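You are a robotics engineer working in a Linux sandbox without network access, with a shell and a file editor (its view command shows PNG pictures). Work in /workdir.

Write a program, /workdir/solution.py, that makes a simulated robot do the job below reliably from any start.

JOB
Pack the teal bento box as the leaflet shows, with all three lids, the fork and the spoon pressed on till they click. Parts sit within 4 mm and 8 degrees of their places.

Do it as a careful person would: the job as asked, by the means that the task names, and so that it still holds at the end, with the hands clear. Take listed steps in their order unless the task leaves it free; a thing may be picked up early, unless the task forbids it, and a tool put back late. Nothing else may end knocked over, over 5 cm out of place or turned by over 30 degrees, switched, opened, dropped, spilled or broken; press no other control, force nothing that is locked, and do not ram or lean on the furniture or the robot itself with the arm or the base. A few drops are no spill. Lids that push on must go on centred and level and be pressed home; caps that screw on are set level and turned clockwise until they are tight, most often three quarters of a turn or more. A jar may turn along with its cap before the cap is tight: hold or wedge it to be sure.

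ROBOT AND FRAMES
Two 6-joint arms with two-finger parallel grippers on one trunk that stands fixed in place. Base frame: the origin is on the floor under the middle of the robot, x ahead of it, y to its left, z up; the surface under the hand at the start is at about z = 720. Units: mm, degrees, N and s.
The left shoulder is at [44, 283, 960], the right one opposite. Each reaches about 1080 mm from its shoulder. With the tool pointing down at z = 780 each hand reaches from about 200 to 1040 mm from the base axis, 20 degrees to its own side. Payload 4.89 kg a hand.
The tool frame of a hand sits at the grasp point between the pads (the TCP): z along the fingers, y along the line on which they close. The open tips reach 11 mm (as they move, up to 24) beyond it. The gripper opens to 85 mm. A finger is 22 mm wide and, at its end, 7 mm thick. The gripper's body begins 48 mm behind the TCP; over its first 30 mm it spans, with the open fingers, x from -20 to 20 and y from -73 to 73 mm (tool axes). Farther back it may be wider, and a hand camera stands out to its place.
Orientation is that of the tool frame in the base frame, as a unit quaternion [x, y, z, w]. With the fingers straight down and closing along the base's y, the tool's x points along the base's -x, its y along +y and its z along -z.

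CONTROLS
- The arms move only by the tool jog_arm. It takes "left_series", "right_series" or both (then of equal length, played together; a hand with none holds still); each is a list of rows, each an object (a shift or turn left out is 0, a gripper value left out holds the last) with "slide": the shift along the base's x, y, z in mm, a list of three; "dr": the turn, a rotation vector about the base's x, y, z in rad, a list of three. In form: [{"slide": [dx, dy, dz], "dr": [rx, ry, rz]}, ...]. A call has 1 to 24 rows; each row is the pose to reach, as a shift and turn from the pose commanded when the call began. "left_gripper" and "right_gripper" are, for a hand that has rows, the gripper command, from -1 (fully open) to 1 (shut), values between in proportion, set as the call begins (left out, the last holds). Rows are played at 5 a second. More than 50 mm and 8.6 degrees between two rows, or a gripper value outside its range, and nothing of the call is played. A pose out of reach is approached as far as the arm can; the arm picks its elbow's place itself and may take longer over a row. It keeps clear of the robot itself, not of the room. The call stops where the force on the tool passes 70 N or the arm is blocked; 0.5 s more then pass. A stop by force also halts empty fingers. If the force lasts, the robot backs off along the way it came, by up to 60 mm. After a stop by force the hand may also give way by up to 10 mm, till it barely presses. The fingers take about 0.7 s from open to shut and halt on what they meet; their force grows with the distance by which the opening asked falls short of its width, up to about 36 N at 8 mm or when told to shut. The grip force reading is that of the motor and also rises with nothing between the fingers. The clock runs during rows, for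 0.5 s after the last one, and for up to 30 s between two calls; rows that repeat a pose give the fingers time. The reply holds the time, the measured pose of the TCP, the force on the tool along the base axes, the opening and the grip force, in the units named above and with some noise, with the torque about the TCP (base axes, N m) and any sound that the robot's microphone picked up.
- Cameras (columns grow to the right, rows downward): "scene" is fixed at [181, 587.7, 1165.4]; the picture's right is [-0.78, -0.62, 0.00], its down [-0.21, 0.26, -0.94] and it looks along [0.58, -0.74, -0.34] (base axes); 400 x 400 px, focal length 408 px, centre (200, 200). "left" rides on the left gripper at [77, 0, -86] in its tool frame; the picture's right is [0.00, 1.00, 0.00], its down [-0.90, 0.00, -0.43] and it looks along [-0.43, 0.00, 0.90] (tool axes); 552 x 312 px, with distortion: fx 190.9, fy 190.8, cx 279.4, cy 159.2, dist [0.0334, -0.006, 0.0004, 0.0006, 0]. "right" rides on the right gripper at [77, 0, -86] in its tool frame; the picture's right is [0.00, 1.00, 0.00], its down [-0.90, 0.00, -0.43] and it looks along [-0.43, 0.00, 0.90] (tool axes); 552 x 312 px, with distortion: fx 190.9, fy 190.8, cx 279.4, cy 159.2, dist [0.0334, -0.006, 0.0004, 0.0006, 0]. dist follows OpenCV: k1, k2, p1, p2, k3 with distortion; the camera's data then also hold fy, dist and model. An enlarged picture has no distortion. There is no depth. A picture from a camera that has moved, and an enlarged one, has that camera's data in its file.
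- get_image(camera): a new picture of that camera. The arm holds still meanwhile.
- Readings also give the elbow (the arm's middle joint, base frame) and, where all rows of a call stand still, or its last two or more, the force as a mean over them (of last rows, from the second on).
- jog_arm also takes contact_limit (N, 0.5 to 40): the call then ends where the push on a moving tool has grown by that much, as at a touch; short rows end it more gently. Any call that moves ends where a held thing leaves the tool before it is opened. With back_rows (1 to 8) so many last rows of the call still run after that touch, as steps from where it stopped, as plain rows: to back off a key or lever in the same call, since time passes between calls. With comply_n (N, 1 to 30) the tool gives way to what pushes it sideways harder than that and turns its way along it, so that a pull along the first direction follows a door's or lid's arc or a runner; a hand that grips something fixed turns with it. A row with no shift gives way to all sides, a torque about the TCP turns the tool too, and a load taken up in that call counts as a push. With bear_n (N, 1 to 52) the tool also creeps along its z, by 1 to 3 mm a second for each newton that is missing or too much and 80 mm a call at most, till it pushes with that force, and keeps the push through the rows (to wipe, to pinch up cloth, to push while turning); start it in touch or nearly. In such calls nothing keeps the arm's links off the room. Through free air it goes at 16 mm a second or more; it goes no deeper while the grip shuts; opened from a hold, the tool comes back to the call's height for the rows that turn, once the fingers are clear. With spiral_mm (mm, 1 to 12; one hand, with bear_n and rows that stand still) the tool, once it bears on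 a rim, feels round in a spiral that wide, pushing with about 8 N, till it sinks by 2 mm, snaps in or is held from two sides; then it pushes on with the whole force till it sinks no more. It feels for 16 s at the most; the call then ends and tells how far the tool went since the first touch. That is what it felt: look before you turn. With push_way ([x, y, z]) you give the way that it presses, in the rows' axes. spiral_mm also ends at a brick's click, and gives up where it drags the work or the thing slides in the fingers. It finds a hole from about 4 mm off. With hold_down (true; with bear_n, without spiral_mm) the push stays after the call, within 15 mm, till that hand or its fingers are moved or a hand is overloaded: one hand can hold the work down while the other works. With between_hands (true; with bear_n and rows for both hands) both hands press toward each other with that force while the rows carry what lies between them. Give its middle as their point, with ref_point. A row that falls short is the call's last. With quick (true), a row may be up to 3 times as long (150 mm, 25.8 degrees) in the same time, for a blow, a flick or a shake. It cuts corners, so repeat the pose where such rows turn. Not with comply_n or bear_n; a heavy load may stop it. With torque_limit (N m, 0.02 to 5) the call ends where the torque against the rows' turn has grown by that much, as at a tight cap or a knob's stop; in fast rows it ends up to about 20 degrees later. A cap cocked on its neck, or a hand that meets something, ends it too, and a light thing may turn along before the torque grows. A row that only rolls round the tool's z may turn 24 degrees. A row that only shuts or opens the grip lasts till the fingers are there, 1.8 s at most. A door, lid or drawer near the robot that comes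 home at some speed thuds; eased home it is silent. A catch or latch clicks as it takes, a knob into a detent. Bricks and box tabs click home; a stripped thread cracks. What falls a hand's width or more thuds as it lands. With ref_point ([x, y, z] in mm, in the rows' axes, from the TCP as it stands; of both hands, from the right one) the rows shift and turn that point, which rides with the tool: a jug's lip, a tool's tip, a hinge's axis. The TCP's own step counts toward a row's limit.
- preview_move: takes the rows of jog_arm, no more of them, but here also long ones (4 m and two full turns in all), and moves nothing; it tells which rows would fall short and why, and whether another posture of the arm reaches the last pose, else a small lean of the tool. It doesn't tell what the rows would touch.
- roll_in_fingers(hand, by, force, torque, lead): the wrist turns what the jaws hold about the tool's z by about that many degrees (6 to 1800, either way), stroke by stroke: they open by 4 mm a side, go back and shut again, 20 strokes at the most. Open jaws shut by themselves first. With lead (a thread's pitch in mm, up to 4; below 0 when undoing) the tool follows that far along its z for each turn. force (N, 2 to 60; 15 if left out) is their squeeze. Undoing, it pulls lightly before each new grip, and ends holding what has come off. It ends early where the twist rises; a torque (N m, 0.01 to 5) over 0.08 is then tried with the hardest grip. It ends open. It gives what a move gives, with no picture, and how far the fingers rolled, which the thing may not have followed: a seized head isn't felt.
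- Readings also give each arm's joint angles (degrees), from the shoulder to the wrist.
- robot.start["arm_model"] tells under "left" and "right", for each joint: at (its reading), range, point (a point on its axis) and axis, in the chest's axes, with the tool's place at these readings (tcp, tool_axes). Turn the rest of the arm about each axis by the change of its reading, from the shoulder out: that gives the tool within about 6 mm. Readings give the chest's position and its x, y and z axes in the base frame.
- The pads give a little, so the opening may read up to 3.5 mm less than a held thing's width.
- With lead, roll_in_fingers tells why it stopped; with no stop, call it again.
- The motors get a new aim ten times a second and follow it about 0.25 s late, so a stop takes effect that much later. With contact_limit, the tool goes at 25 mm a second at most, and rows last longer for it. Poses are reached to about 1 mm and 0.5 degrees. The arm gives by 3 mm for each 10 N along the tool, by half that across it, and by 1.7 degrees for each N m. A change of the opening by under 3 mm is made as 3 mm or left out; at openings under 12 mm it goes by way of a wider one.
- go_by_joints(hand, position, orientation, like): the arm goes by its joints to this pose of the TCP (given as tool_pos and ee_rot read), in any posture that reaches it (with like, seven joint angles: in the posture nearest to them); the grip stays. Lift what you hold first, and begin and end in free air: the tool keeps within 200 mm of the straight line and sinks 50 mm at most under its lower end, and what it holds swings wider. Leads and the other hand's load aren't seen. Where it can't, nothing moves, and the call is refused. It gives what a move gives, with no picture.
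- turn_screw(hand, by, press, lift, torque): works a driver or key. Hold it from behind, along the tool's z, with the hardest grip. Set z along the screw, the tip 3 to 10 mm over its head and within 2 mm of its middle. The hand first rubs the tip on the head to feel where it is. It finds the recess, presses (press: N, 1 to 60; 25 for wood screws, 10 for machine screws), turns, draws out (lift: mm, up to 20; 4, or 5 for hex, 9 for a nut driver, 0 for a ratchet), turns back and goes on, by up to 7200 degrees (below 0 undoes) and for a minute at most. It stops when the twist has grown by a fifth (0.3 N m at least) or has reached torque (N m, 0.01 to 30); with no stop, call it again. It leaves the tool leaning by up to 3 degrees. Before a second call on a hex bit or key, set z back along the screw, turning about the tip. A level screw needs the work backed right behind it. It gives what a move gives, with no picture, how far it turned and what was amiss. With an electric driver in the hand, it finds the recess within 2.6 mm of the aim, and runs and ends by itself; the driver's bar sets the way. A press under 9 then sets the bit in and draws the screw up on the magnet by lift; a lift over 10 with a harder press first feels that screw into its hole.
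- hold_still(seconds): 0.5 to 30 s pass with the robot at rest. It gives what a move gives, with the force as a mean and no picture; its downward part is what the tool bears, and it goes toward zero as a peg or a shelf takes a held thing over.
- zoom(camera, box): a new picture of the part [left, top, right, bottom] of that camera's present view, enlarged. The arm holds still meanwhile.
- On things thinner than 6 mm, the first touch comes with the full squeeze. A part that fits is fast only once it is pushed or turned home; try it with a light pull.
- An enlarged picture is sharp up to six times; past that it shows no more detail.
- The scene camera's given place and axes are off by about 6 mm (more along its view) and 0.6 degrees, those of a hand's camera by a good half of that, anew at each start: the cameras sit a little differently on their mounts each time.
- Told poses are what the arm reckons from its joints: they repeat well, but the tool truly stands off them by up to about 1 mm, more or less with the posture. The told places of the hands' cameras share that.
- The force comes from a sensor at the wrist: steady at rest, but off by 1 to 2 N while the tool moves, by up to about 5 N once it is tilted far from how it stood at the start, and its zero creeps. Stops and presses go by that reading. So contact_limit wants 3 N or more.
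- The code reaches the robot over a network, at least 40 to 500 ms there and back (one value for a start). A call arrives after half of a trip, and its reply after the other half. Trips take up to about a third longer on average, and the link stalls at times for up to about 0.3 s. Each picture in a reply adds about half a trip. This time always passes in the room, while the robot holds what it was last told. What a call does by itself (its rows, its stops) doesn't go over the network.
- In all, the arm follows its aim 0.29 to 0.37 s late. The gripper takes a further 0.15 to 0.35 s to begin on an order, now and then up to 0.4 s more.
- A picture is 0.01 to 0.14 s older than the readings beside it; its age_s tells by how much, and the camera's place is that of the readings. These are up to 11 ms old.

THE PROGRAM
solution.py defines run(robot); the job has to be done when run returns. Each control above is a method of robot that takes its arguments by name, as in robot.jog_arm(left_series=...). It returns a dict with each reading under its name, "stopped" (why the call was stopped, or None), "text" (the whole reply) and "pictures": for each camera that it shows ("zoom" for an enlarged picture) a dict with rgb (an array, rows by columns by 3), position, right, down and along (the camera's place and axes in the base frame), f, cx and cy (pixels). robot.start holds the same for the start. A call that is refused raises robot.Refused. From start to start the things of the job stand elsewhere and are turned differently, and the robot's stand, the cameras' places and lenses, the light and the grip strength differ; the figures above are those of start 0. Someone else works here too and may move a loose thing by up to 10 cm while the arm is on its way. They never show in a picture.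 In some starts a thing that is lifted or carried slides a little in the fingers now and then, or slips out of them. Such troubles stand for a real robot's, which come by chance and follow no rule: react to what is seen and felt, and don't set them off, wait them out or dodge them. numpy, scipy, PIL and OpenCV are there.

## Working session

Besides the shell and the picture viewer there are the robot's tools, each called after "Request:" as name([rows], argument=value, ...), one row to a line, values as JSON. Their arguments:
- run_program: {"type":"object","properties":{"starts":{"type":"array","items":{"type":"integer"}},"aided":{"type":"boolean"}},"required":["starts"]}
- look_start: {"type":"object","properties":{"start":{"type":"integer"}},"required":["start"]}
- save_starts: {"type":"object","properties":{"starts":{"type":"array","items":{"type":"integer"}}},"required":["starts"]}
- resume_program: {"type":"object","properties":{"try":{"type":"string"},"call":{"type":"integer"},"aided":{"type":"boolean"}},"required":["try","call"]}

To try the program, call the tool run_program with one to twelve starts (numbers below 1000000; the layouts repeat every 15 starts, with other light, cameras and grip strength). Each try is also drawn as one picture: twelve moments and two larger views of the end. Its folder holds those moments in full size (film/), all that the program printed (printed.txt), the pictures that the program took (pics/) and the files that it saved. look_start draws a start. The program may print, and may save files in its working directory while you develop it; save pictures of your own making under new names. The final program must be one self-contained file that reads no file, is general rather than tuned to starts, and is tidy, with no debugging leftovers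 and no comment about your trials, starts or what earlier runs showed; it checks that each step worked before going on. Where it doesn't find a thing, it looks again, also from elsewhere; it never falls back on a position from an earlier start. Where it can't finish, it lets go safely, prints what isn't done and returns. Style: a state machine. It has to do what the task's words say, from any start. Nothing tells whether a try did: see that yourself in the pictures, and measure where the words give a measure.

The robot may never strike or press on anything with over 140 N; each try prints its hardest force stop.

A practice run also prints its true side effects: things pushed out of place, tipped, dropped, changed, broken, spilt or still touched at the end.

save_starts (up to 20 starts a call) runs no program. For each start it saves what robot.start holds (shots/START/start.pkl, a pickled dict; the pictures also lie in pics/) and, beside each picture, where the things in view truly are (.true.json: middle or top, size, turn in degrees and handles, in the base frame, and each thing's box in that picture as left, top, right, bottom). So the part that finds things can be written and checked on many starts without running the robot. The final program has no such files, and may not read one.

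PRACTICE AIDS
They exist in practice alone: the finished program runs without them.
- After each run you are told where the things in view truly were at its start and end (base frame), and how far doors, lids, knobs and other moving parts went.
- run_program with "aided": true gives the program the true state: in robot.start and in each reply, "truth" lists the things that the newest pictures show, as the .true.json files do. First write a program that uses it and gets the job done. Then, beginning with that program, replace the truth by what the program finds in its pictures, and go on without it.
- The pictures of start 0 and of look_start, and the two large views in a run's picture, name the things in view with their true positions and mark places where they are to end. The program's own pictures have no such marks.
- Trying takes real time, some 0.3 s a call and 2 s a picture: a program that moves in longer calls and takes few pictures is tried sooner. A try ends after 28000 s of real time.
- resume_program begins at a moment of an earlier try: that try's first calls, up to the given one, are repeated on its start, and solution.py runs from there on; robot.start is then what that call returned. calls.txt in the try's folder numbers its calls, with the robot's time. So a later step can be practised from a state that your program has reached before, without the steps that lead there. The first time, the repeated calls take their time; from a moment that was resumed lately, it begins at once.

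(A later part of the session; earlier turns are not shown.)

```bash
cd /workdir && cat src/a_head.py src/b_robot.py src/c_vision.py
```

```text
"""Packs the teal bento box as its leaflet shows.

The program is a state machine (class Packer). Parts are found by colour and measured by fitting
their outlines in the hand cameras' pictures. Lengths are in mm, angles in degrees.
"""
import math
import re
from copy import copy
from dataclasses import dataclass, replace
from functools import cache
from itertools import islice, product

import cv2
import numpy as np
from scipy.spatial import ConvexHull
from scipy.spatial.distance import cdist
from scipy.spatial.transform import Rotation

# ---------------------------------------------------------------------------------------------
# Poses: 4 x 4 matrices
# ---------------------------------------------------------------------------------------------

UP = np.array([0.0, 0.0, 1.0])


def unit(vectors):
    return vectors / (np.linalg.norm(vectors, axis=-1, keepdims=True) + 1e-12)


def pose_of(position=(0, 0, 0), rotation=np.eye(3)):
    pose = np.eye(4)
    pose[:3, :3], pose[:3, 3] = rotation, position
    return pose


def shift(x=0.0, y=0.0, z=0.0):
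    return pose_of((x, y, z))


def spin(vector):
    """The rotation matrix of a rotation vector in radians."""
    return cv2.Rodrigues(np.array(vector, float))[0]


def turn(axis, degrees):
    return pose_of(rotation=spin(np.eye(3)["xyz".index(axis)] * math.radians(degrees)))


def inverse(pose):
    return pose_of(-pose[:3, :3].T @ pose[:3, 3], pose[:3, :3].T)


def apply(pose, points):
    return np.asarray(points, float) @ pose[:3, :3].T + pose[:3, 3]


def nudged(pose, step):
    """The pose shifted by step[:3] and turned about its own origin by step[3:] (radians)."""
    return pose_of(pose[:3, 3] + step[:3], spin(step[3:6]) @ pose[:3, :3])


def turn_between(start, end):
    return Rotation.from_matrix(end[:3, :3] @ start[:3, :3].T).as_rotvec()


def rows_between(start, end, count):
    step = np.concatenate([end[:3, 3] - start[:3, 3], turn_between(start, end)])
    return [nudged(start, step * number / count) for number in range(1, count + 1)]


def angle_between(a, b):
    return math.degrees(math.acos(np.clip(unit(a) @ unit(b), -1, 1)))


def distance(a, b):
    return float(np.linalg.norm(a[:3, 3] - b[:3, 3]))


def heading(pose):
    return math.degrees(math.atan2(pose[1, 0], pose[0, 0]))


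def lean(pose):
    return angle_between(pose[:3, 2], UP)


def tilt_of(tools):
    """How far tool poses point off straight down."""
    return np.degrees(np.arccos(np.clip(-tools[..., 2, 2], -1, 1)))


def frame_along(position, axis):
    """A pose whose z lies along the axis, reached from upright by the shortest turn."""
    return pose_of(position, spin(unit(np.cross(UP, axis)) * math.radians(angle_between(UP, axis))))


def circle(radius, z, count=48):
    angles = np.linspace(0, 2 * math.pi, count, endpoint=False)
    return np.column_stack([radius * np.cos(angles), radius * np.sin(angles), np.full(count, float(z))])


def turned_body(*profile):
    return np.vstack([circle(radius, z) for radius, z in profile])


def block(xs, ys, zs):
    return np.array([(x, y, z) for x in xs for y in ys for z in zs], float)


def shell(xs, ys, zs, step):
    """Points all over the surface of a block."""
    ticks = [np.linspace(low, high, math.ceil(abs(high - low) / step) + 1) for low, high in (xs, ys, zs)]
    faces = [block(xs, *ticks[1:]), block(ticks[0], ys, ticks[2]), block(*ticks[:2], zs)]
    return np.unique(np.vstack(faces), axis=0)


def rectangle(xs, ys, z):
    return block(xs, ys, (z,))[[0, 1, 3, 2]]


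def skin(bodies, count):
    """About so many points, strewn evenly over the surfaces of convex bodies."""
    corners = np.vstack([body[ConvexHull(body).simplices] for body in bodies])
    areas = np.linalg.norm(np.cross(corners[:, 1] - corners[:, 0], corners[:, 2] - corners[:, 0]), axis=1)
    faces = np.searchsorted(np.cumsum(areas), (np.arange(count) + 0.5) / count * areas.sum())
    return np.einsum("ij,ijk->ik", np.random.default_rng(0).dirichlet((0.5, 0.5, 0.5), count), corners[faces])


def rounded_block(xs, ys, zs, radius):
    """Points on the surface of a block with rounded edges."""
    ways = block((-1, 0, 1), (-1, 0, 1), (-1, 0, 1))
    ways = unit(ways[ways.any(axis=1)])
    core = block(*[(low + radius, high - radius) for low, high in (xs, ys, zs)])
    return (core[:, None] + radius * ways).reshape(-1, 3)


# ---------------------------------------------------------------------------------------------
# The robot's build
# ---------------------------------------------------------------------------------------------

SHOULDER = np.array([60.0, 420.0, 960.0])
ARM_LENGTH, WRIST_OFFSET, WRIST_LINK, TOOL_LENGTH = 817.0, 134.0, 100.0, 241.7
ROLL_LIMIT = 166.0
FULLY_OPEN = 85.0
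DOWN = turn("y", 180)
CAMERA = shift(77, 0, -86) @ turn("z", 90) @ turn("x", -25.5)


def wrist_of(side, positions, axes):
    """The wrist's middle, its link's direction, its sideways direction and the reach to spare."""
    shoulder = SHOULDER * (1, side, 1)
    wrist = positions - TOOL_LENGTH * axes
    x, y, _ = np.moveaxis(wrist - shoulder, -1, 0)
    swing = np.arctan2(y, x) + side * np.arcsin(np.minimum(WRIST_OFFSET / np.hypot(x, y), 1))
    across = side * np.stack([-np.sin(swing), np.cos(swing), 0 * swing], axis=-1)
    link = side * unit(np.cross(axes, across))
    span = np.linalg.norm(wrist - WRIST_LINK * link + WRIST_OFFSET * across - shoulder, axis=-1)
    return wrist, link, across, ARM_LENGTH - span


def spare_reach(side, poses):
    return wrist_of(side, poses[..., :3, 3], poses[..., :3, 2])[3]


def roll_of(side, poses):
    """The angle of the last joint."""
    link = wrist_of(side, poses[..., :3, 3], poses[..., :3, 2])[1]
    back = -poses[..., :3, 0]
    return np.degrees(np.arctan2(np.sum(back * np.cross(link, poses[..., :3, 2]), -1), np.sum(back * link, -1)))


def with_roll(side, position, axis, roll):
    link = wrist_of(side, position, axis)[1]
    x = -link * math.cos(math.radians(roll)) - np.cross(link, axis) * math.sin(math.radians(roll))
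    return pose_of(position, np.column_stack([x, np.cross(axis, x), axis]))


def straight_path(side, start, end, step=40.0):
    """Rows along a straight line; the last joint turns the way that its range allows."""
    rolls = roll_of(side, start), roll_of(side, end)
    length = distance(start, end)
    angle = angle_between(start[:3, 2], end[:3, 2]) + abs(rolls[1] - rolls[0]) + length / 8
    count = max(1, math.ceil(length / step), math.ceil(angle / 8))
    rows = []
    for share in np.arange(1, count + 1) / count:
        mixed = start + share * (end - start)
        rows.append(with_roll(side, mixed[:3, 3], unit(mixed[:3, 2]), rolls[0] + share * (rolls[1] - rolls[0])))
    return rows


def jaw_opening(width):
    """The nearest opening that the jaws set exactly."""
    return min(max(width, 14.0), FULLY_OPEN)


def tip_of(width):
    """How far the fingertips reach beyond the TCP at this opening."""
    return 23.8 - 53.5 * (1 - math.sqrt(1 - ((width / 2 - 5) / 57.15) ** 2))


def pad_face(width):
    """The outline (x, z) of a pad, as it is seen."""
    arc = np.linspace(0, math.pi / 2, 5)
    corner = np.column_stack([6.4 + 4.6 * np.cos(arc), tip_of(width) - 4.6 + 4.6 * np.sin(arc)])
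    half = np.vstack([[11, tip_of(width) - 37.5], corner])
    return np.vstack([half, half[::-1] * (-1, 1)])


def finger_bodies(width):
    """The two pads, then their backings, then the knuckles."""
    tip, inner = tip_of(width), width / 2 + 0.2
    pad = np.array([(x, y, z) for x, z in pad_face(width) for y in (inner, inner + 6.7)])
    backing = block((-7.5, 7.5), (inner + 6.7, inner + 13), (tip - 45, tip - 6.5))
    knuckle = block((-19, 19), (inner, inner + 32), (tip - 65, tip - 40))
    return [body * (1, side, 1) for body in (pad, backing, knuckle) for side in (1, -1)]


@cache
def gripper_balls(width):
    """Balls (x, y, z, radius) that make up the gripper and its camera, in the tool frame."""
    tip, inner = tip_of(width), width / 2 + 0.2
    layers = (inner, inner + 3.3, inner + 6.7)
    pad = np.vstack([block((-11, 11), layers, np.linspace(tip - 37, tip, 10)), block(np.linspace(-8, 8, 6), layers, (tip,))])
    backing = np.vstack([block((-7.5, 7.5), (inner + 13,), np.arange(tip - 42, tip - 7, 4)),
                         block(np.linspace(-7.5, 7.5, 6), (inner + 10, inner + 13), (tip - 6.5,))])
    knuckle = shell((-15, 15), (inner + 4, inner + 28), (tip - 55, tip - 49), 8)
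    groups = [(np.vstack([pad, backing]) * (1, side, 1), 0) for side in (1, -1)]
    groups += [(knuckle * (1, side, 1), 5) for side in (1, -1)]
    groups += [(shell((-12, 12), (-62, 62), (-72, -58), 16), 11), (shell((-49, -40), (-16, 16), (-117, -95), 16), 11),
               (shell((70, 90), (-14, 14), (-112, -95), 15), 12), (block((0,), (0,), range(-220, -120, 19)), 44)]
    return np.vstack([np.insert(points, 3, radius, axis=1) for points, radius in groups])


def robot_balls(side, poses, width):
    """The balls of the gripper and the wrist in the base frame, for each of many tool poses."""
    balls = np.repeat(gripper_balls(round(width, 1))[None], len(poses), axis=0)
    balls[..., :3] = balls[..., :3] @ np.swapaxes(poses[:, :3, :3], 1, 2) + poses[:, None, :3, 3]
    wrist, link, across, _ = wrist_of(side, poses[:, :3, 3], poses[:, :3, 2])
    joints = [wrist + 20 * link] + [wrist - WRIST_LINK * link + out * across for out in (0, 70, 140)]
    return np.concatenate([balls, np.insert(np.stack(joints, axis=1), 3, 58, axis=2)], axis=1)

# ---------------------------------------------------------------------------------------------
# Pictures
# ---------------------------------------------------------------------------------------------

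# Hue from and to, least and greatest saturation.
COLOURS = {
    "teal": (172, 199, 0.30, 1.1), "blue": (203, 228, 0.32, 1.1), "purple": (240, 285, 0.20, 1.1),
    "pink": (322, 349, 0.22, 1.1), "red": (348, 371, 0.30, 1.1), "pepper": (9, 20, 0.33, 1.1),
    "orange": (19, 33, 0.50, 1.1), "yellow": (34, 58, 0.55, 1.1), "tofu": (50, 72, 0.12, 0.42),
    "lime": (71, 95, 0.22, 1.1), "green": (95, 140, 0.28, 1.1), "warm": (-5, 125, 0.17, 1.1),
}
DARK = ("dark",)


def ramp(value, middle, width):
    return np.clip((value - middle) / width + 0.5, 0, 1)


class View:
    """One picture of a hand's camera, taken with the tool at `position`.

    `mount` corrects the camera: a shift and a turn in its own axes, and its focal length.
    """

    def __init__(self, picture, position, mount, white=np.ones(3)):
        axes = np.column_stack([picture["right"], picture["down"], picture["along"]])
        self.tool = pose_of(position, Rotation.from_matrix(axes).as_matrix() @ CAMERA[:3, :3].T)
        self.told_focal = float(picture["f"])
        self.centre = np.array([picture["cx"], picture["cy"]]) - 0.5
        self.rgb = (np.asarray(picture["rgb"]) / (255.0 * white)).astype(np.float32)
        self.smooth = cv2.GaussianBlur(self.rgb, (0, 0), 0.8)
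        self.hsv = cv2.cvtColor(self.smooth, cv2.COLOR_RGB2HSV)
        self.masks = {}
        self.clear = np.ones(self.rgb.shape[:2], np.float32)
        self.set_mount(mount)

    def set_mount(self, mount):
        self.pose = self.tool @ CAMERA @ nudged(np.eye(4), mount)
        self.eye = self.pose[:3, 3]
        self.focal = self.told_focal * (1 + mount[6])

    def depth(self, points):
        return (points - self.eye) @ self.pose[:3, 2]

    def project(self, points):
        local = (points - self.eye) @ self.pose[:3, :3]
        return local[..., :2] / np.maximum(local[..., 2:], 5.0) * self.focal + self.centre

    def on_level(self, pixels, z):
        flat = (np.atleast_2d(pixels) - self.centre) / self.focal
        rays = np.column_stack([flat, np.ones(len(flat))]) @ self.pose[:3, :3].T
        return self.eye + rays * (z - self.eye[2]) / np.minimum(rays[:, 2:], -1e-3)

    def cover(self, points):
        """The mask of the pixels that a convex body covers."""
        mask = np.zeros(self.rgb.shape[:2], np.uint8)
        cv2.fillConvexPoly(mask, cv2.convexHull(np.round(self.project(points)).astype(np.int32)), 1)
        return mask > 0

    def hide(self, points, margin=0.0):
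        """Marks what a convex body hides, and `margin` mm around it."""
        spread = block(*[(-margin, margin)] * 3)
        self.clear[self.cover((points[:, None] + spread).reshape(-1, 3))] = 0

    def mask(self, *colours):
        """How much, from 0 to 1, each pixel is of one of the colours."""
        hue, saturation, value = np.moveaxis(self.hsv, 2, 0)
        if colours == DARK:
            return np.maximum(ramp(-saturation, -0.33, 0.15) * ramp(-value, -0.52, 0.1), ramp(-value, -0.13, 0.04))
        if colours not in self.masks:
            shares = []
            for low, high, least, most in (COLOURS[colour] for colour in colours):
                off = np.abs((hue - (low + high) / 2 + 180) % 360 - 180)
                shares.append(ramp(-off, (low - high) / 2, 3) * ramp(saturation, least, least / 2)
                              * ramp(-saturation, -most, 0.1))
            self.masks[colours] = np.minimum(sum(shares), 1) * ramp(value, 0.1, 0.06)
        return self.masks[colours]

    @staticmethod
    def sample(image, pixels):
        grid = pixels.astype(np.float32).reshape(len(pixels), -1, 2)
        values = cv2.remap(image, grid[..., 0], grid[..., 1], cv2.INTER_LINEAR)
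        return values.reshape(pixels.shape[:-1] + image.shape[2:])


def white_of(rgb):
    """The colour cast of a picture, from its bright and nearly grey pixels."""
    pixels = np.asarray(rgb, float).reshape(-1, 3)
    high, low = pixels.max(axis=1), pixels.min(axis=1)
    grey = pixels[(high - low < 0.28 * high) & (high > 100) & (high < 250)]
    return np.median(grey / grey.mean(axis=1, keepdims=True), axis=0) if len(grey) > 500 else np.ones(3)


# ---------------------------------------------------------------------------------------------
# Fitting outlines
# ---------------------------------------------------------------------------------------------

@dataclass
class Outline:
    """How a thing looks: convex bodies that stand out by colour, and loops drawn on its top.

    The `vague` bodies belong to it too, but have no edges to go by. `shade` is how much a change
    of brightness counts as an edge of a body, beside a change of colour.
    """
    colours: tuple
    bodies: list
    loops: tuple = ()
    vague: tuple = ()
    shade: float = 0.1


def walk(points, pixels, step):
    """Evenly spaced points along a closed convex loop, and their outward normals in the picture."""
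    closed = np.vstack([pixels, pixels[:1]])
    edges = np.diff(closed, axis=0)
    lengths = np.linalg.norm(edges, axis=1) + 1e-9
    ends = np.concatenate([[0], np.cumsum(lengths)])
    along = np.linspace(0, ends[-1], int(np.clip(ends[-1] / step, 8, 300)), endpoint=False)
    index = np.searchsorted(ends, along, side="right") - 1
    share = ((along - ends[index]) / lengths[index])[:, None]
    spots = points[index] * (1 - share) + points[(index + 1) % len(points)] * share
    normals = edges[index][:, ::-1] * (1, -1) / lengths[index, None]
    outward = np.sign(np.sum(normals * (pixels[index] - pixels.mean(axis=0)), axis=1))
    return spots, normals * outward[:, None]


def outline_points(outline, pose, view, with_loops=True):
    """The outline's points in the thing's own frame, their normals, and which are silhouette."""
    hulls = []
    for body in [*outline.bodies, *outline.vague]:
        pixels = view.project(apply(pose, body)).astype(np.float32)
        order = cv2.convexHull(pixels, returnPoints=False)[:, 0]
        hulls.append((body[order], pixels[order]))
    found = []
    for number, (points, pixels) in enumerate(hulls[:len(outline.bodies)]):
        spots, normals = walk(points, pixels, 4.0)
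        free = np.ones(len(spots), bool)
        for _, other in hulls[:number] + hulls[number + 1:]:
            free &= np.array([cv2.pointPolygonTest(other, tuple(pixel), True) < -2
                              for pixel in view.project(apply(pose, spots))], bool)
        free[0] |= not free.any()
        found.append((spots[free], normals[free], np.ones(free.sum(), bool)))
    for loop in outline.loops if with_loops else ():
        spots, normals = walk(loop, view.project(apply(pose, loop)), 4.0)
        found.append((spots, normals, np.zeros(len(spots), bool)))
    return [np.concatenate(column) for column in zip(*found)]


def find_edges(outline, pose, view, reach, terrain=None):
    """Seeks the true edge up to `reach` mm beside each outline point that is in plain view."""
    spots, normals, silhouette = outline_points(outline, pose, view, reach < 2.5)
    world = apply(pose, spots)
    pixels, scale = view.project(world), view.focal / np.maximum(view.depth(world), 5.0)
    span = float(np.clip(reach * np.median(scale), 2.0, 60.0))
    offsets = np.arange(-math.ceil(span) - 3, math.ceil(span) + 3.1, 0.5)
    lines = pixels[:, None] + offsets[:, None] * normals[:, None]
    clear = view.sample(view.clear, lines) > 0.99
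    inside = view.sample(view.mask(*outline.colours), lines)
    colour = view.sample(view.smooth, lines)
    colour -= np.where(silhouette, 1 - outline.shade, 0.3)[:, None, None] * colour.mean(axis=2, keepdims=True)
    slope = np.linalg.norm(colour[:, 7:-5] - colour[:, 5:-7], axis=2)
    gate = inside[:, :-12] * (1 - inside[:, 12:] * silhouette[:, None]) * clear[:, :-12] * clear[:, 12:]
    offsets = offsets[6:-6]
    score = np.minimum(slope, 0.02 + 0.2 * slope) * gate * (1 - 0.5 * (offsets / (span + 1)) ** 2)
    best = np.argmax(score, axis=1)
    rows = np.arange(len(best))
    near = np.abs(offsets - offsets[best, None]) <= 1.5
    peak = np.maximum(slope - 0.6 * (slope * near).max(axis=1, keepdims=True), 0) * near + 1e-9 * near
    offset = (peak * offsets).sum(axis=1) / peak.sum(axis=1)
    seen = clear[:, len(clear[0]) // 2 - 6] & clear[:, len(clear[0]) // 2 + 6]
    if outline.colours != DARK:
        seen &= view.sample(view.hsv, pixels - 3 * normals)[:, 2] > 0.11
    if terrain is not None:
        seen &= terrain.shows(world, view.eye)
    good = seen & (score[rows, best] > 0.006)
    return {"spots": spots[good], "normals": normals[good], "scale": scale[good], "seen": int(seen.sum()),
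            "pixels": (pixels + offset[:, None] * normals)[good], "all": len(spots)}


def edge_errors(edges, pose, view):
    """How far, in mm, the outline lies outside the edges that were found."""
    gaps = view.project(apply(pose, edges["spots"])) - edges["pixels"]
    return np.sum(gaps * edges["normals"], axis=1) / edges["scale"]


def solve(errors, start, spread, tolerance, prior=None):
    """Robust least squares; `spread` tells how far each value is expected to lie from the prior."""
    values = np.array(start, float)
    prior = np.zeros(len(values)) if prior is None else prior
    for _ in range(3):
        now = errors(values)
        slopes = np.column_stack([(errors(values + 1e-4 * way) - now) / 1e-4 for way in np.eye(len(values))])
        weights = 1 / (1 + (now / tolerance) ** 2) ** 2
        normal = slopes.T @ (slopes * weights[:, None]) + np.diag(1 / spread ** 2)
        values -= np.linalg.solve(normal, slopes.T @ (weights * now) + (values - prior) / spread ** 2)
    return values


@dataclass
class Fit:
    """A fitted pose, the share of its visible outline that lies on edges, and the share that is visible."""
    pose: np.ndarray
    match: float
    shown: float


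def fit(outline, pose, views, spread, reach, terrain=None, axes=np.eye(3)):
    """Moves the outline onto the edges in the views, from up to `reach` mm off.

    `spread` is how far it is expected to move along and about the `axes`, in mm and degrees.
    """
    def moved(step):
        return nudged(pose, np.concatenate([axes @ step[:3], axes @ step[3:]]))

    def errors(step):
        return np.concatenate([edge_errors(edges, moved(step), view) for edges, view in zip(found, views)])

    spread = np.concatenate([spread[:3], np.radians(spread[3:])]) + 1e-6
    values = np.zeros(6)
    for span in [reach, *np.geomspace(reach, 1.2, 2 + round(math.log2(reach)))]:
        found = [find_edges(outline, moved(values), view, span, terrain) for view in views]
        values = solve(errors, values, spread, span / 2)
    tolerance = np.maximum(0.6, 1 / np.concatenate([edges["scale"] for edges in found]))
    seen, count = (sum(edges[key] for edges in found) for key in ("seen", "all"))
    return Fit(moved(values), np.sum(np.abs(errors(values)) < tolerance) / max(seen, 20), seen / count)
```

```bash
cd /workdir && cat src/d_parts.py src/e_plan.py
```

```text
# ---------------------------------------------------------------------------------------------
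# The box and its parts. Each rests on its own z = 0, with its long side along x.
# ---------------------------------------------------------------------------------------------

TABLE_Z, BOARD_Z = 720.0, 729.0
BOARD = (-205, 125), (-420, 420)
FLOOR, RIM = 4.0, 48.0
SEAT_X, SEAT_Y, SLOT_Y = 37.0, 75.0, 37.0
BOX = Outline(("teal",), [block((-78.8, 78.8), (-113.8, 113.8), (0, RIM))])


def frame_walls(half_x, half_y, thickness, zs):
    return ([block((-half_x, half_x), (side * half_y, side * (half_y - thickness)), zs) for side in (1, -1)]
            + [block((side * half_x, side * (half_x - thickness)), (-half_y, half_y), zs) for side in (1, -1)])


def box_solids():
    ribs = [block((x * 68, x * 76), (y * 31, y * 43), (0, 40)) for x in (1, -1) for y in (1, -1)]
    return [block((-79, 79), (-114, 114), (0, 8))] + frame_walls(79, 114, 3, (0, RIM)) + ribs


def fixtures():
    """What stands fast on the board. The board's frame is that of the box as it is laid out."""
    rests = [block((-176, -84), (y - 5, y + 5), (0, 8)) for y in (-289, -225)]
    racks = [block((x - 9, x + 9), (352, 403), (0, 12)) for x in (-25, 65)]
    return [block((-165, -135), (-5, 85), (0, 23))] + rests + racks


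ROUND = tuple(range(0, 360, 5))
ANY_WAY, ACROSS, LENGTHWISE = ROUND[::3], (0, 180), (90, 270)
UPRIGHT, LYING, ON_SIDE, OVERTURNED = np.eye(4), turn("y", 90), turn("x", 90), turn("x", 180)


@dataclass
class Hold:
    """Where the jaws take a resting thing.

    They meet faces that lie `width` apart and end at height `top`, and reach down to height `low`.
    They stand at one of the `stations` along x, and close along y, turned by one of the `turns`.
    """
    width: float
    low: float
    top: float
    stations: tuple = (0,)
    turns: tuple = ACROSS
    asides: tuple = (0,)


@dataclass
class Rest:
    """A way for a thing to lie: its pose over the origin, and the holds that it then offers."""
    pose: np.ndarray
    holds: list


@dataclass(eq=False)
class Kind:
    """A sort of part. It looks the same after each of its `turns` about z, if `reversible` also overturned.

    A soft one is squeezed by `give` mm only.
    """
    name: str
    outline: Outline
    rests: list
    turns: tuple = (0,)
    solids: list = None
    reversible: bool = False
    give: float = 0.0

    def __post_init__(self):
        self.solids = self.solids or self.outline.bodies
        self.points = np.vstack(self.solids)
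        self.middle = (self.points.min(axis=0) + self.points.max(axis=0)) / 2
        self.radius = float(np.linalg.norm(self.points - self.middle, axis=1).max())
        self.rests = [Rest(self.settled(rest.pose), rest.holds) for rest in self.rests]
        self.shell = shell(*zip(self.points.min(axis=0), self.points.max(axis=0)), 15)
        self.skin = skin(self.solids, 160)
        body = self.outline.bodies[0]
        spots = body[np.linspace(0, len(body) - 1, 24).astype(int)]
        self.filling = np.vstack([share * spots + (1 - share) * body.mean(axis=0) for share in (0.2, 0.4, 0.6, 0.8)])

    def settled(self, pose):
        """A pose turned like the given one, with the middle over the origin and the lowest point at z = 0."""
        x, y, _ = apply(pose, self.middle)
        return shift(-x, -y, -apply(pose, self.points)[:, 2].min()) @ pose

    def turned(self, pose, about):
        """The pose after a turn of the thing about its middle, in its own axes."""
        return pose @ shift(*self.middle) @ about @ shift(*-self.middle)


def spread_out(step, count):
    return (0, *(side * step * number for number in range(1, count + 1) for side in (1, -1)))


def divider():
    rests = [Rest(UPRIGHT, [Hold(3, 19, 36, spread_out(14, 3))]), Rest(ON_SIDE, [Hold(36, 0.6, 3, spread_out(14, 4))])]
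    return Kind("divider", Outline(("lime",), [block((-75, 75), (-1.5, 1.5), (0, 36))]), rests, (0, 180), reversible=True)


def pot(name, colour):
    outline = Outline((colour,), [turned_body((23.6, 21.3), (23.6, 28.3))], [circle(23.6, 28.3), circle(21, 28.3)],
                      [turned_body((21.3, 0), (21.3, 22))])
    rests = [Rest(UPRIGHT, [Hold(47, 16, 28, turns=ANY_WAY)]),
             Rest(LYING, [Hold(47, 13, 34, (10,)), Hold(28.3, 22, 46, turns=LENGTHWISE)]),
             Rest(OVERTURNED, [Hold(42.6, 12, 28, turns=ANY_WAY)])]
    return Kind(name, outline, rests, ROUND, [turned_body((21, 0), (23.5, 21), (23.5, 28.3))])


def pot_lid():
    outline = Outline(("purple",), [turned_body((26.7, 0), (26.8, 9.5))], [circle(26.8, 9.5)])
    flat = [Hold(53.6, 1.5, 9.5, turns=ANY_WAY)]
    rests = [Rest(UPRIGHT, flat), Rest(LYING, [Hold(53.6, 17, 37), Hold(9.5, 36, 53, turns=LENGTHWISE)]),
             Rest(OVERTURNED, flat)]
    return Kind("pot lid", outline, rests, ROUND)


def cup(name, *colours):
    body, food = turned_body((20.3, 0), (24, 25.4)), turned_body((19, 25), (17, 36))
    rests = [Rest(UPRIGHT, [Hold(47.5, 13, 25, turns=ANY_WAY)]),
             Rest(LYING, [Hold(47.5, 13, 34, (3,)), Hold(36, 20, 42, turns=LENGTHWISE)]),
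             Rest(OVERTURNED, [Hold(47, 6, 20, turns=ANY_WAY)])]
    return Kind(name, Outline(colours, [body], vague=[food]), rests, ROUND, [body, food], give=5)


def wrap():
    rests = [Rest(UPRIGHT, [Hold(42, 10, 25, turns=ANY_WAY)]),
             Rest(LYING, [Hold(42, 11, 32, (2,)), Hold(25.5, 18, 41, turns=LENGTHWISE)])]
    return Kind("wrap", Outline(("warm",), [turned_body((20.8, 0), (20.9, 25.5))]), rests, ROUND, reversible=True, give=3)


def pick():
    head, stem = turned_body((6.35, 21.3), (6.35, 32.4), (4.4, 35)), turned_body((0.65, 0), (1.75, 5.6), (1.75, 22))
    lying = [Hold(12.7, 1.2, 9, (11.5, 7.5, 3.5)), Hold(35, 1.2, 9, (0,), LENGTHWISE, (0, 5, -5)), Hold(3.5, 1.2, 8, (-10.5,))]
    rests = [Rest(UPRIGHT, [Hold(12.7, 23, 33, turns=ANY_WAY)]), Rest(LYING, lying),
             Rest(OVERTURNED, [Hold(12.7, 3, 13, turns=ANY_WAY)])]
    return Kind("pick", Outline(("red",), [head, stem]), rests, ROUND)


def big_lid():
    plate = block((-117.8, 117.8), (-82.8, 82.8), (0, 10.8))
    tray = [wall + (0, -TRAY_Y, 0) for wall in frame_walls(64.3, 27.4, 2.7, (11, 16.6))]
    clips = [block((x - 4, x + 4), (y - 10.5, y + 10.5), (11, 25)) for x in (-18, 46) for y in (FORK_Y, SPOON_Y)]
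    outline = Outline(("lime",), [plate], [rectangle((-61.7, 61.7), (-TRAY_Y - 24.7, -TRAY_Y + 24.7), 16.6)])
    return Kind("big lid", outline, [Rest(UPRIGHT, [Hold(12, 15, 34, spread_out(15, 2))])],
                solids=[plate, block((-45, 45), (-6, 6), (11, 35))] + tray + clips)


def ice_pack():
    outline = Outline(("blue",), [rounded_block((-60, 60), (-22.9, 22.9), (0, 17.8), 3.2)])
    rests = [Rest(UPRIGHT, [Hold(46, 7.5, 16, spread_out(15, 2))]), Rest(ON_SIDE, [Hold(18, 24, 44, spread_out(15, 3))])]
    return Kind("ice pack", outline, rests, (0, 180), reversible=True)


def cutlery(name, colour, head):
    handle = rounded_block((-25.5, 63), (-6.45, 6.45), (0, 9.2), 3)
    off_ground = Hold(13, 1.2, 8, (13, 5, 22, -8, 34))
    rests = [Rest(UPRIGHT, [Hold(13, -1.5, 8, (13, 5, 22)), off_ground]),
             Rest(OVERTURNED, [Hold(13, 1.2, 8, (13, -12, 34, 52))])]
    return Kind(name, Outline((colour,), [handle, head]), rests)


TRAY_Y, FORK_Y, SPOON_Y = 49.1, 32.0, 64.0
DIVIDER, POT_LID, WRAP, PICK, BIG_LID, ICE_PACK = divider(), pot_lid(), wrap(), pick(), big_lid(), ice_pack()
PEPPER_POT, TOFU_POT = pot("pepper pot", "pepper"), pot("tofu pot", "tofu")
CARROT_CUP, BROCCOLI_CUP = cup("carrot cup", "yellow", "orange"), cup("broccoli cup", "green")
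FORK = cutlery("fork", "orange", np.array([(x, side * y, z) for x, y in ((-25.5, 6.5), (-35, 10.6), (-62.6, 10.6))
                                           for side in (1, -1) for z in (4, 6.3)]))
SPOON = cutlery("spoon", "pink", np.vstack([circle(1, 9) * (19, 13.1, 1), circle(1, 2) * (10, 7, 1)]) - (44.4, 0, 0))


@dataclass(eq=False)
class Thing:
    """One part, where it was last seen. Of a `vague` one only the spot is known, not how it lies."""
    kind: Kind
    pose: np.ndarray
    vague: bool = False
    packed: bool = False

    @property
    def middle(self):
        return apply(self.pose, self.kind.middle)

    def bodies(self):
        return [apply(self.pose, solid) for solid in self.kind.solids]


def resting_frame(kind, pose):
    """The rest that is nearest to the thing's pose, and the frame, level or not, in which it rests so."""
    downhill = math.degrees(math.atan2(-pose[2, 1], -pose[2, 0]))
    options = [(rest, pose @ turn("z", about) @ inverse(rest.pose))
               for rest in kind.rests for about in ((downhill,) if kind.turns is ROUND else kind.turns)]
    return max(options, key=lambda option: option[1][2, 2])


# ---------------------------------------------------------------------------------------------
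# Planning
# ---------------------------------------------------------------------------------------------

HOVER = 45.0
TILTS = (0, 8, -8, 16, -16, 24, -24, 32, -32, 40, -40, 48, -48, 56, -56)
AMPLE_ROOM = 14.0
# How much wider than a thing the jaws stand at the least, to take it, to let it go and to pass it on.
TAKING_GAP, LEAVING_GAP, PASSING_GAP = 5.0, 3.5, 16.0


class Prism:
    """The space under a convex body."""

    def __init__(self, body):
        corners = cv2.convexHull(body[:, :2].astype(np.float32))
        corners = cv2.approxPolyDP(corners, 0.2, True)[:, 0].astype(float)
        normals = unit(np.roll(corners, -1, axis=0) - corners)[:, ::-1] * (1, -1)
        self.normals = normals * np.sign(normals[0] @ (corners[0] - corners.mean(axis=0)))
        self.offsets = np.sum(self.normals * corners, axis=1)
        self.low, self.high, self.top = corners.min(axis=0), corners.max(axis=0), body[:, 2].max()

    def near(self, balls, reach):
        """The numbers of the balls that come within `reach` of it from the side, and their distances."""
        x, y, _, radius = balls.T
        reach = reach + radius
        index = np.flatnonzero((x > self.low[0] - reach) & (x < self.high[0] + reach)
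                               & (y > self.low[1] - reach) & (y < self.high[1] + reach))
        return index, (balls[index, :2] @ self.normals.T - self.offsets).max(axis=1) - radius[index]


class Terrain:
    """All that stands on and around the table."""

    def __init__(self, board, box, things):
        self.board = board
        ground = [block((-1500, 1500), (-1500, 1500), (TABLE_Z - BOARD_Z,)), block(*BOARD, (0,))]
        neighbours = [block((-400, 600), (side * 520, side * 1200), (120,)) for side in (1, -1)]
        leaflet = [block((148 + 0.38 * z, 600), (-240, 240), (z + 60,)) for z in range(0, 300, 60)]
        bodies = [apply(board, body) for body in ground + neighbours + leaflet + fixtures()]
        bodies += [apply(box, body) for body in box_solids()] + [body for thing in things for body in thing.bodies()]
        self.prisms = [Prism(body) for body in bodies]

    def room(self, balls, ample=AMPLE_ROOM):
        """How far each ball (x, y, z, radius) is, sideways, from all that reaches up to it."""
        flat = balls.reshape(-1, 4)
        order = np.argsort(flat[:, 2] - flat[:, 3])
        flat = np.asfortranarray(flat[order])
        bottoms, room = flat[:, 2] - flat[:, 3], np.full(len(flat), ample)
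        for prism in self.prisms:
            index, gaps = prism.near(flat[:np.searchsorted(bottoms, prism.top + 0.5)], ample)
            room[order[index]] = np.minimum(room[order[index]], gaps)
        return room.reshape(balls.shape[:-1])

    def lift_for(self, balls, room):
        """How far the balls must rise to pass over all that lies within `room` of them."""
        flat = np.asfortranarray(balls.reshape(-1, 4))
        lift = -np.inf
        for prism in self.prisms:
            index, gaps = prism.near(flat, room)
            close = flat[index[gaps < room]]
            lift = max(lift, np.max(prism.top - close[:, 2] + close[:, 3], initial=-np.inf))
        return lift

    def height(self, points):
        """The height of the highest thing under or over each point."""
        flat = np.asfortranarray(np.insert(points.reshape(-1, 3), 3, 0, axis=1))
        heights = np.full(len(flat), -np.inf)
        for prism in self.prisms:
            index, gaps = prism.near(flat, 0.0)
            heights[index[gaps < 0]] = np.maximum(heights[index[gaps < 0]], prism.top)
        return heights.reshape(points.shape[:-1])

    def shows(self, points, eye):
        """Which points can be seen from the eye."""
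        rays = points[:, None] + np.arange(2, 120, 2.0)[:, None] * unit(eye - points)[:, None]
        return self.room(np.insert(rays + 2 * UP, 3, 0, axis=2), 1.0).min(axis=1) > 0.5


@cache
def jaw_pose(width, low, top, tilt):
    """The tool pose, tilted about y, whose pads reach down to `low` and meet the faces at x = 0."""
    pose = turn("y", tilt) @ DOWN
    pose[2, 3] = low - apply(pose, block((-11, 11), (0,), (tip_of(width),)))[:, 2].min()
    pad = apply(pose, block(np.linspace(-11, 11, 23), (0,), tip_of(width) - np.arange(0, 36)))
    pose[0, 3] = -pad[pad[:, 2] <= top, 0].mean()
    return pose


def tools_for(kind, hold):
    """The tool poses of a hold in the frame that the thing rests in, and what each costs."""
    options = [(shift(station, aside) @ turn("z", about) @ jaw_pose(hold.width, hold.low, hold.top, tilt),
                math.hypot(station - hold.stations[0], aside) / min(kind.radius / 6, 15))
               for station, aside, about, tilt in product(hold.stations, hold.asides, hold.turns, TILTS)]
    return [np.array(column) for column in zip(*options)]


def rate_poses(side, poses, opening, terrain):
    """For each tool pose: what it costs to go down to it with the jaws so open, and the room around them."""
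    _, first, back = np.unique(np.round(poses.reshape(-1, 16) + 1e-4, 2) + 0.0, axis=0, return_index=True,
                               return_inverse=True)
    poses = poses[first]
    reach = np.minimum(spare_reach(side, poses), spare_reach(side, shift(z=HOVER) @ poses))
    roll = np.abs(roll_of(side, poses))
    tilt = tilt_of(poses)
    able = (reach > 5) & (roll < ROLL_LIMIT) & (tilt < 62)
    rooms = np.zeros(len(poses))
    rooms[able] = terrain.room(robot_balls(side, poses[able], jaw_opening(opening))).min(axis=1)
    costs = 18 / np.maximum(rooms + 0.3, 0.3) + (tilt / 22) ** 2 + np.maximum(35 - reach, 0) / 10 + (roll / 170) ** 2
    return np.where(rooms > 0.2, costs, np.inf)[back.ravel()], rooms[back.ravel()]


@dataclass
class Move:
    """One hand's way of taking a thing and bringing it to `place`.

    That is its seat, unless it is `staged` on a free spot or passed to the other hand's `onward` move.
    """
    cost: float
    side: int
    grasp: np.ndarray
    width: float
    room: float
    place: np.ndarray
    staged: bool = False
    onward: "Move" = None


def cheapest(moves):
    return min(filter(None, moves), key=lambda move: move.cost, default=None)


def takings(kind, pose, side, terrain):
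    """For each hold of the thing, the moves by which the hand can take it from the pose or leave it there."""
    rest, frame = resting_frame(kind, pose)
    for rank, hold in enumerate(rest.holds):
        tools, base = tools_for(kind, hold)
        costs, rooms = rate_poses(side, frame @ tools, hold.width + TAKING_GAP, terrain)
        moves = [Move(cost, side, grasp, hold.width, room, pose)
                 for cost, grasp, room in zip(costs + base + 4 * rank, inverse(pose) @ frame @ tools, rooms) if cost < np.inf]
        if moves:
            yield moves


def plan_setting(moves, places, terrain):
    """The best of the moves, all by one hand and one hold, to end at one of the places; or None."""
    tools = np.array(places)[:, None] @ np.array([move.grasp for move in moves])
    costs = rate_poses(moves[0].side, tools.reshape(-1, 4, 4), moves[0].width + LEAVING_GAP, terrain)[0]
    costs = costs.reshape(len(places), -1) + [move.cost for move in moves]
    where, which = np.unravel_index(np.argmin(costs), costs.shape)
    return replace(moves[which], cost=costs.min(), place=places[where]) if costs.min() < np.inf else None


def plan_direct(kind, pose, places, terrain):
    """The best single move of a thing from its pose to one of the places, or None."""
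    return cheapest(plan_setting(moves, places, terrain) for side in (1, -1) for moves in takings(kind, pose, side, terrain))


def hands_clear(first, second):
    """Whether the grippers of two moves keep apart, each also while it is open and drawn back."""
    def balls(move, opening, backs):
        own = gripper_balls(round(jaw_opening(move.width + opening)))[::2]
        return np.vstack([np.column_stack([apply(move.grasp @ shift(z=-back), own[:, :3]), own[:, 3]]) for back in backs])

    for backs in ((0,), (30, 60)):
        for moving, still in ((first, second), (second, first)):
            one, other = balls(moving, PASSING_GAP, backs), balls(still, 0, (0,))
            if np.min(cdist(one[:, :3], other[:, :3]) - one[:, 3:] - other[:, 3]) < 9:
                return False
    return True


def plan_meeting(first, second, terrain):
    """The first move, ending in front of the box with both hands leaning alike toward the thing; or None."""
    down, apart = unit(first.grasp[:3, 2] + second.grasp[:3, 2]), unit(first.grasp[:3, 2] - second.grasp[:3, 2])
    axes = np.array([first.side * np.cross(apart, down), -first.side * apart, -down])
    middle = shift(*-(first.grasp + second.grasp)[:3, 3] / 2)
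    options = list(product((0, 60, -60), (70, 100, 130), (0, 15, -15, 30, -30)))
    poses = np.array([shift(terrain.board[0, 3] - 140, y, BOARD_Z + z) @ turn("z", about) @ pose_of(rotation=axes) @ middle
                      for y, z, about in options])
    costs = sum(rate_poses(move.side, poses @ move.grasp, move.width + PASSING_GAP, terrain)[0] for move in (first, second))
    costs += [z / 30 + abs(about) / 10 for _, z, about in options]
    if costs.min() == np.inf:
        return None
    return replace(first, cost=first.cost + second.cost + costs.min() / 2, place=poses[np.argmin(costs)], onward=second)


def plan_passed(kind, pose, place, terrain):
    """The best move in which one hand takes the thing and the other takes it over and sets it down, or None."""
    moves = []
    for side in (1, -1):
        firsts, seconds = sum(takings(kind, pose, side, terrain), []), sum(takings(kind, place, -side, terrain), [])
        if firsts and seconds:
            cosines = np.array([move.grasp[:3, 2] for move in firsts]) @ np.array([move.grasp[:3, 2] for move in seconds]).T
            costs = np.add.outer([move.cost for move in firsts], [move.cost for move in seconds])
            fitting = np.argwhere((cosines > -0.45) & (cosines < 0.55))
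            pairs = ((firsts[one], seconds[other]) for one, other in fitting[np.argsort(costs[tuple(fitting.T)])[:5000]])
            moves += [plan_meeting(*pair, terrain) for pair in islice((pair for pair in pairs if hands_clear(*pair)), 4)]
    return cheapest(moves)


def plan_press(point, side, terrain):
    """The best tool pose for pressing down on the point with the shut fingers' tips, or None."""
    poses = np.array([shift(*point) @ turn("z", about) @ jaw_pose(0, 0, 0.2, tilt)
                      for about in ROUND[::3] for tilt in TILTS[:9]])
    costs = rate_poses(side, shift(z=1) @ poses, 0, terrain)[0]
    return poses[np.argmin(costs)] if np.isfinite(costs.min()) else None


def staging_places(kind, pose, terrain):
    """Poses on free spots of the board in which the thing lies as it does in the given pose."""
    lopsided = kind.turns is not ROUND or 10 < lean(pose) < 170
    rests = [turn("z", about) @ kind.settled(pose) for about in (range(0, 360, 45) if lopsided else (0,))]
    (front, back), (right, left) = BOARD
    edge = min(kind.radius + 10, 65)
    grid = apply(terrain.board, block(np.arange(front + edge, back - edge, 12), np.arange(right + edge, left - edge, 12), (0,)))
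    places = []
    for rest in rests:
        footprint = np.unique((apply(rest, kind.shell) * (1, 1, 0)).round(1), axis=0)
        room = terrain.room(np.insert(grid[:, None] + footprint + 10 * UP, 3, 8, axis=2), 30.0).min(axis=1)
        for _ in range(3 if lopsided else 6):
            if room.max() > 0:
                spot = grid[np.argmax(room - 0.005 * np.abs(grid[:, 1]))]
                places.append(shift(*spot) @ rest)
                room[np.linalg.norm(grid - spot, axis=1) < 90] = 0
    return places


def alike(kind, places):
    return [place @ turn("z", about) for place in places for about in kind.turns]


def plan_aside(kind, pose, terrain):
    """The best move of a thing to any free spot, where it lies much as it does now; or None."""
    spots = staging_places(kind, resting_frame(kind, pose)[0].pose, terrain)
    move = cheapest(plan_direct(kind, pose, alike(kind, [spot]), terrain) for spot in spots[::1 + len(spots) // 9])
    return move and replace(move, staged=True)


def plan_move(kind, pose, place, terrain):
    """The best next move toward the place: straight there, by way of a free spot, or from hand to hand."""
    moves = [plan_direct(kind, pose, alike(kind, [place]), terrain)]
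    if moves[0] and moves[0].cost < 15:
        return moves[0]
    spots = [] if kind is DIVIDER else staging_places(kind, LYING if kind is PICK else UPRIGHT, terrain)
    onward = [(plan_direct(kind, spot, alike(kind, [place]), terrain), spot) for spot in spots]
    onward = sorted((pair for pair in onward if pair[0]), key=lambda pair: pair[0].cost)[:10]
    for second, spot in onward:
        first = plan_direct(kind, pose, alike(kind, [spot]), terrain)
        if first:
            costs = sorted([first.cost, second.cost])
            moves.append(replace(first, cost=costs[1] + 0.2 * costs[0] + 4, staged=True))
    if not any(moves):
        moves = [plan_passed(kind, pose, place, terrain)]
        for _, spot in onward[:2]:
            first = plan_passed(kind, pose, spot, terrain)
            moves.append(first and replace(first, cost=first.cost + 4, onward=replace(first.onward, staged=True)))
    return cheapest(moves)
```

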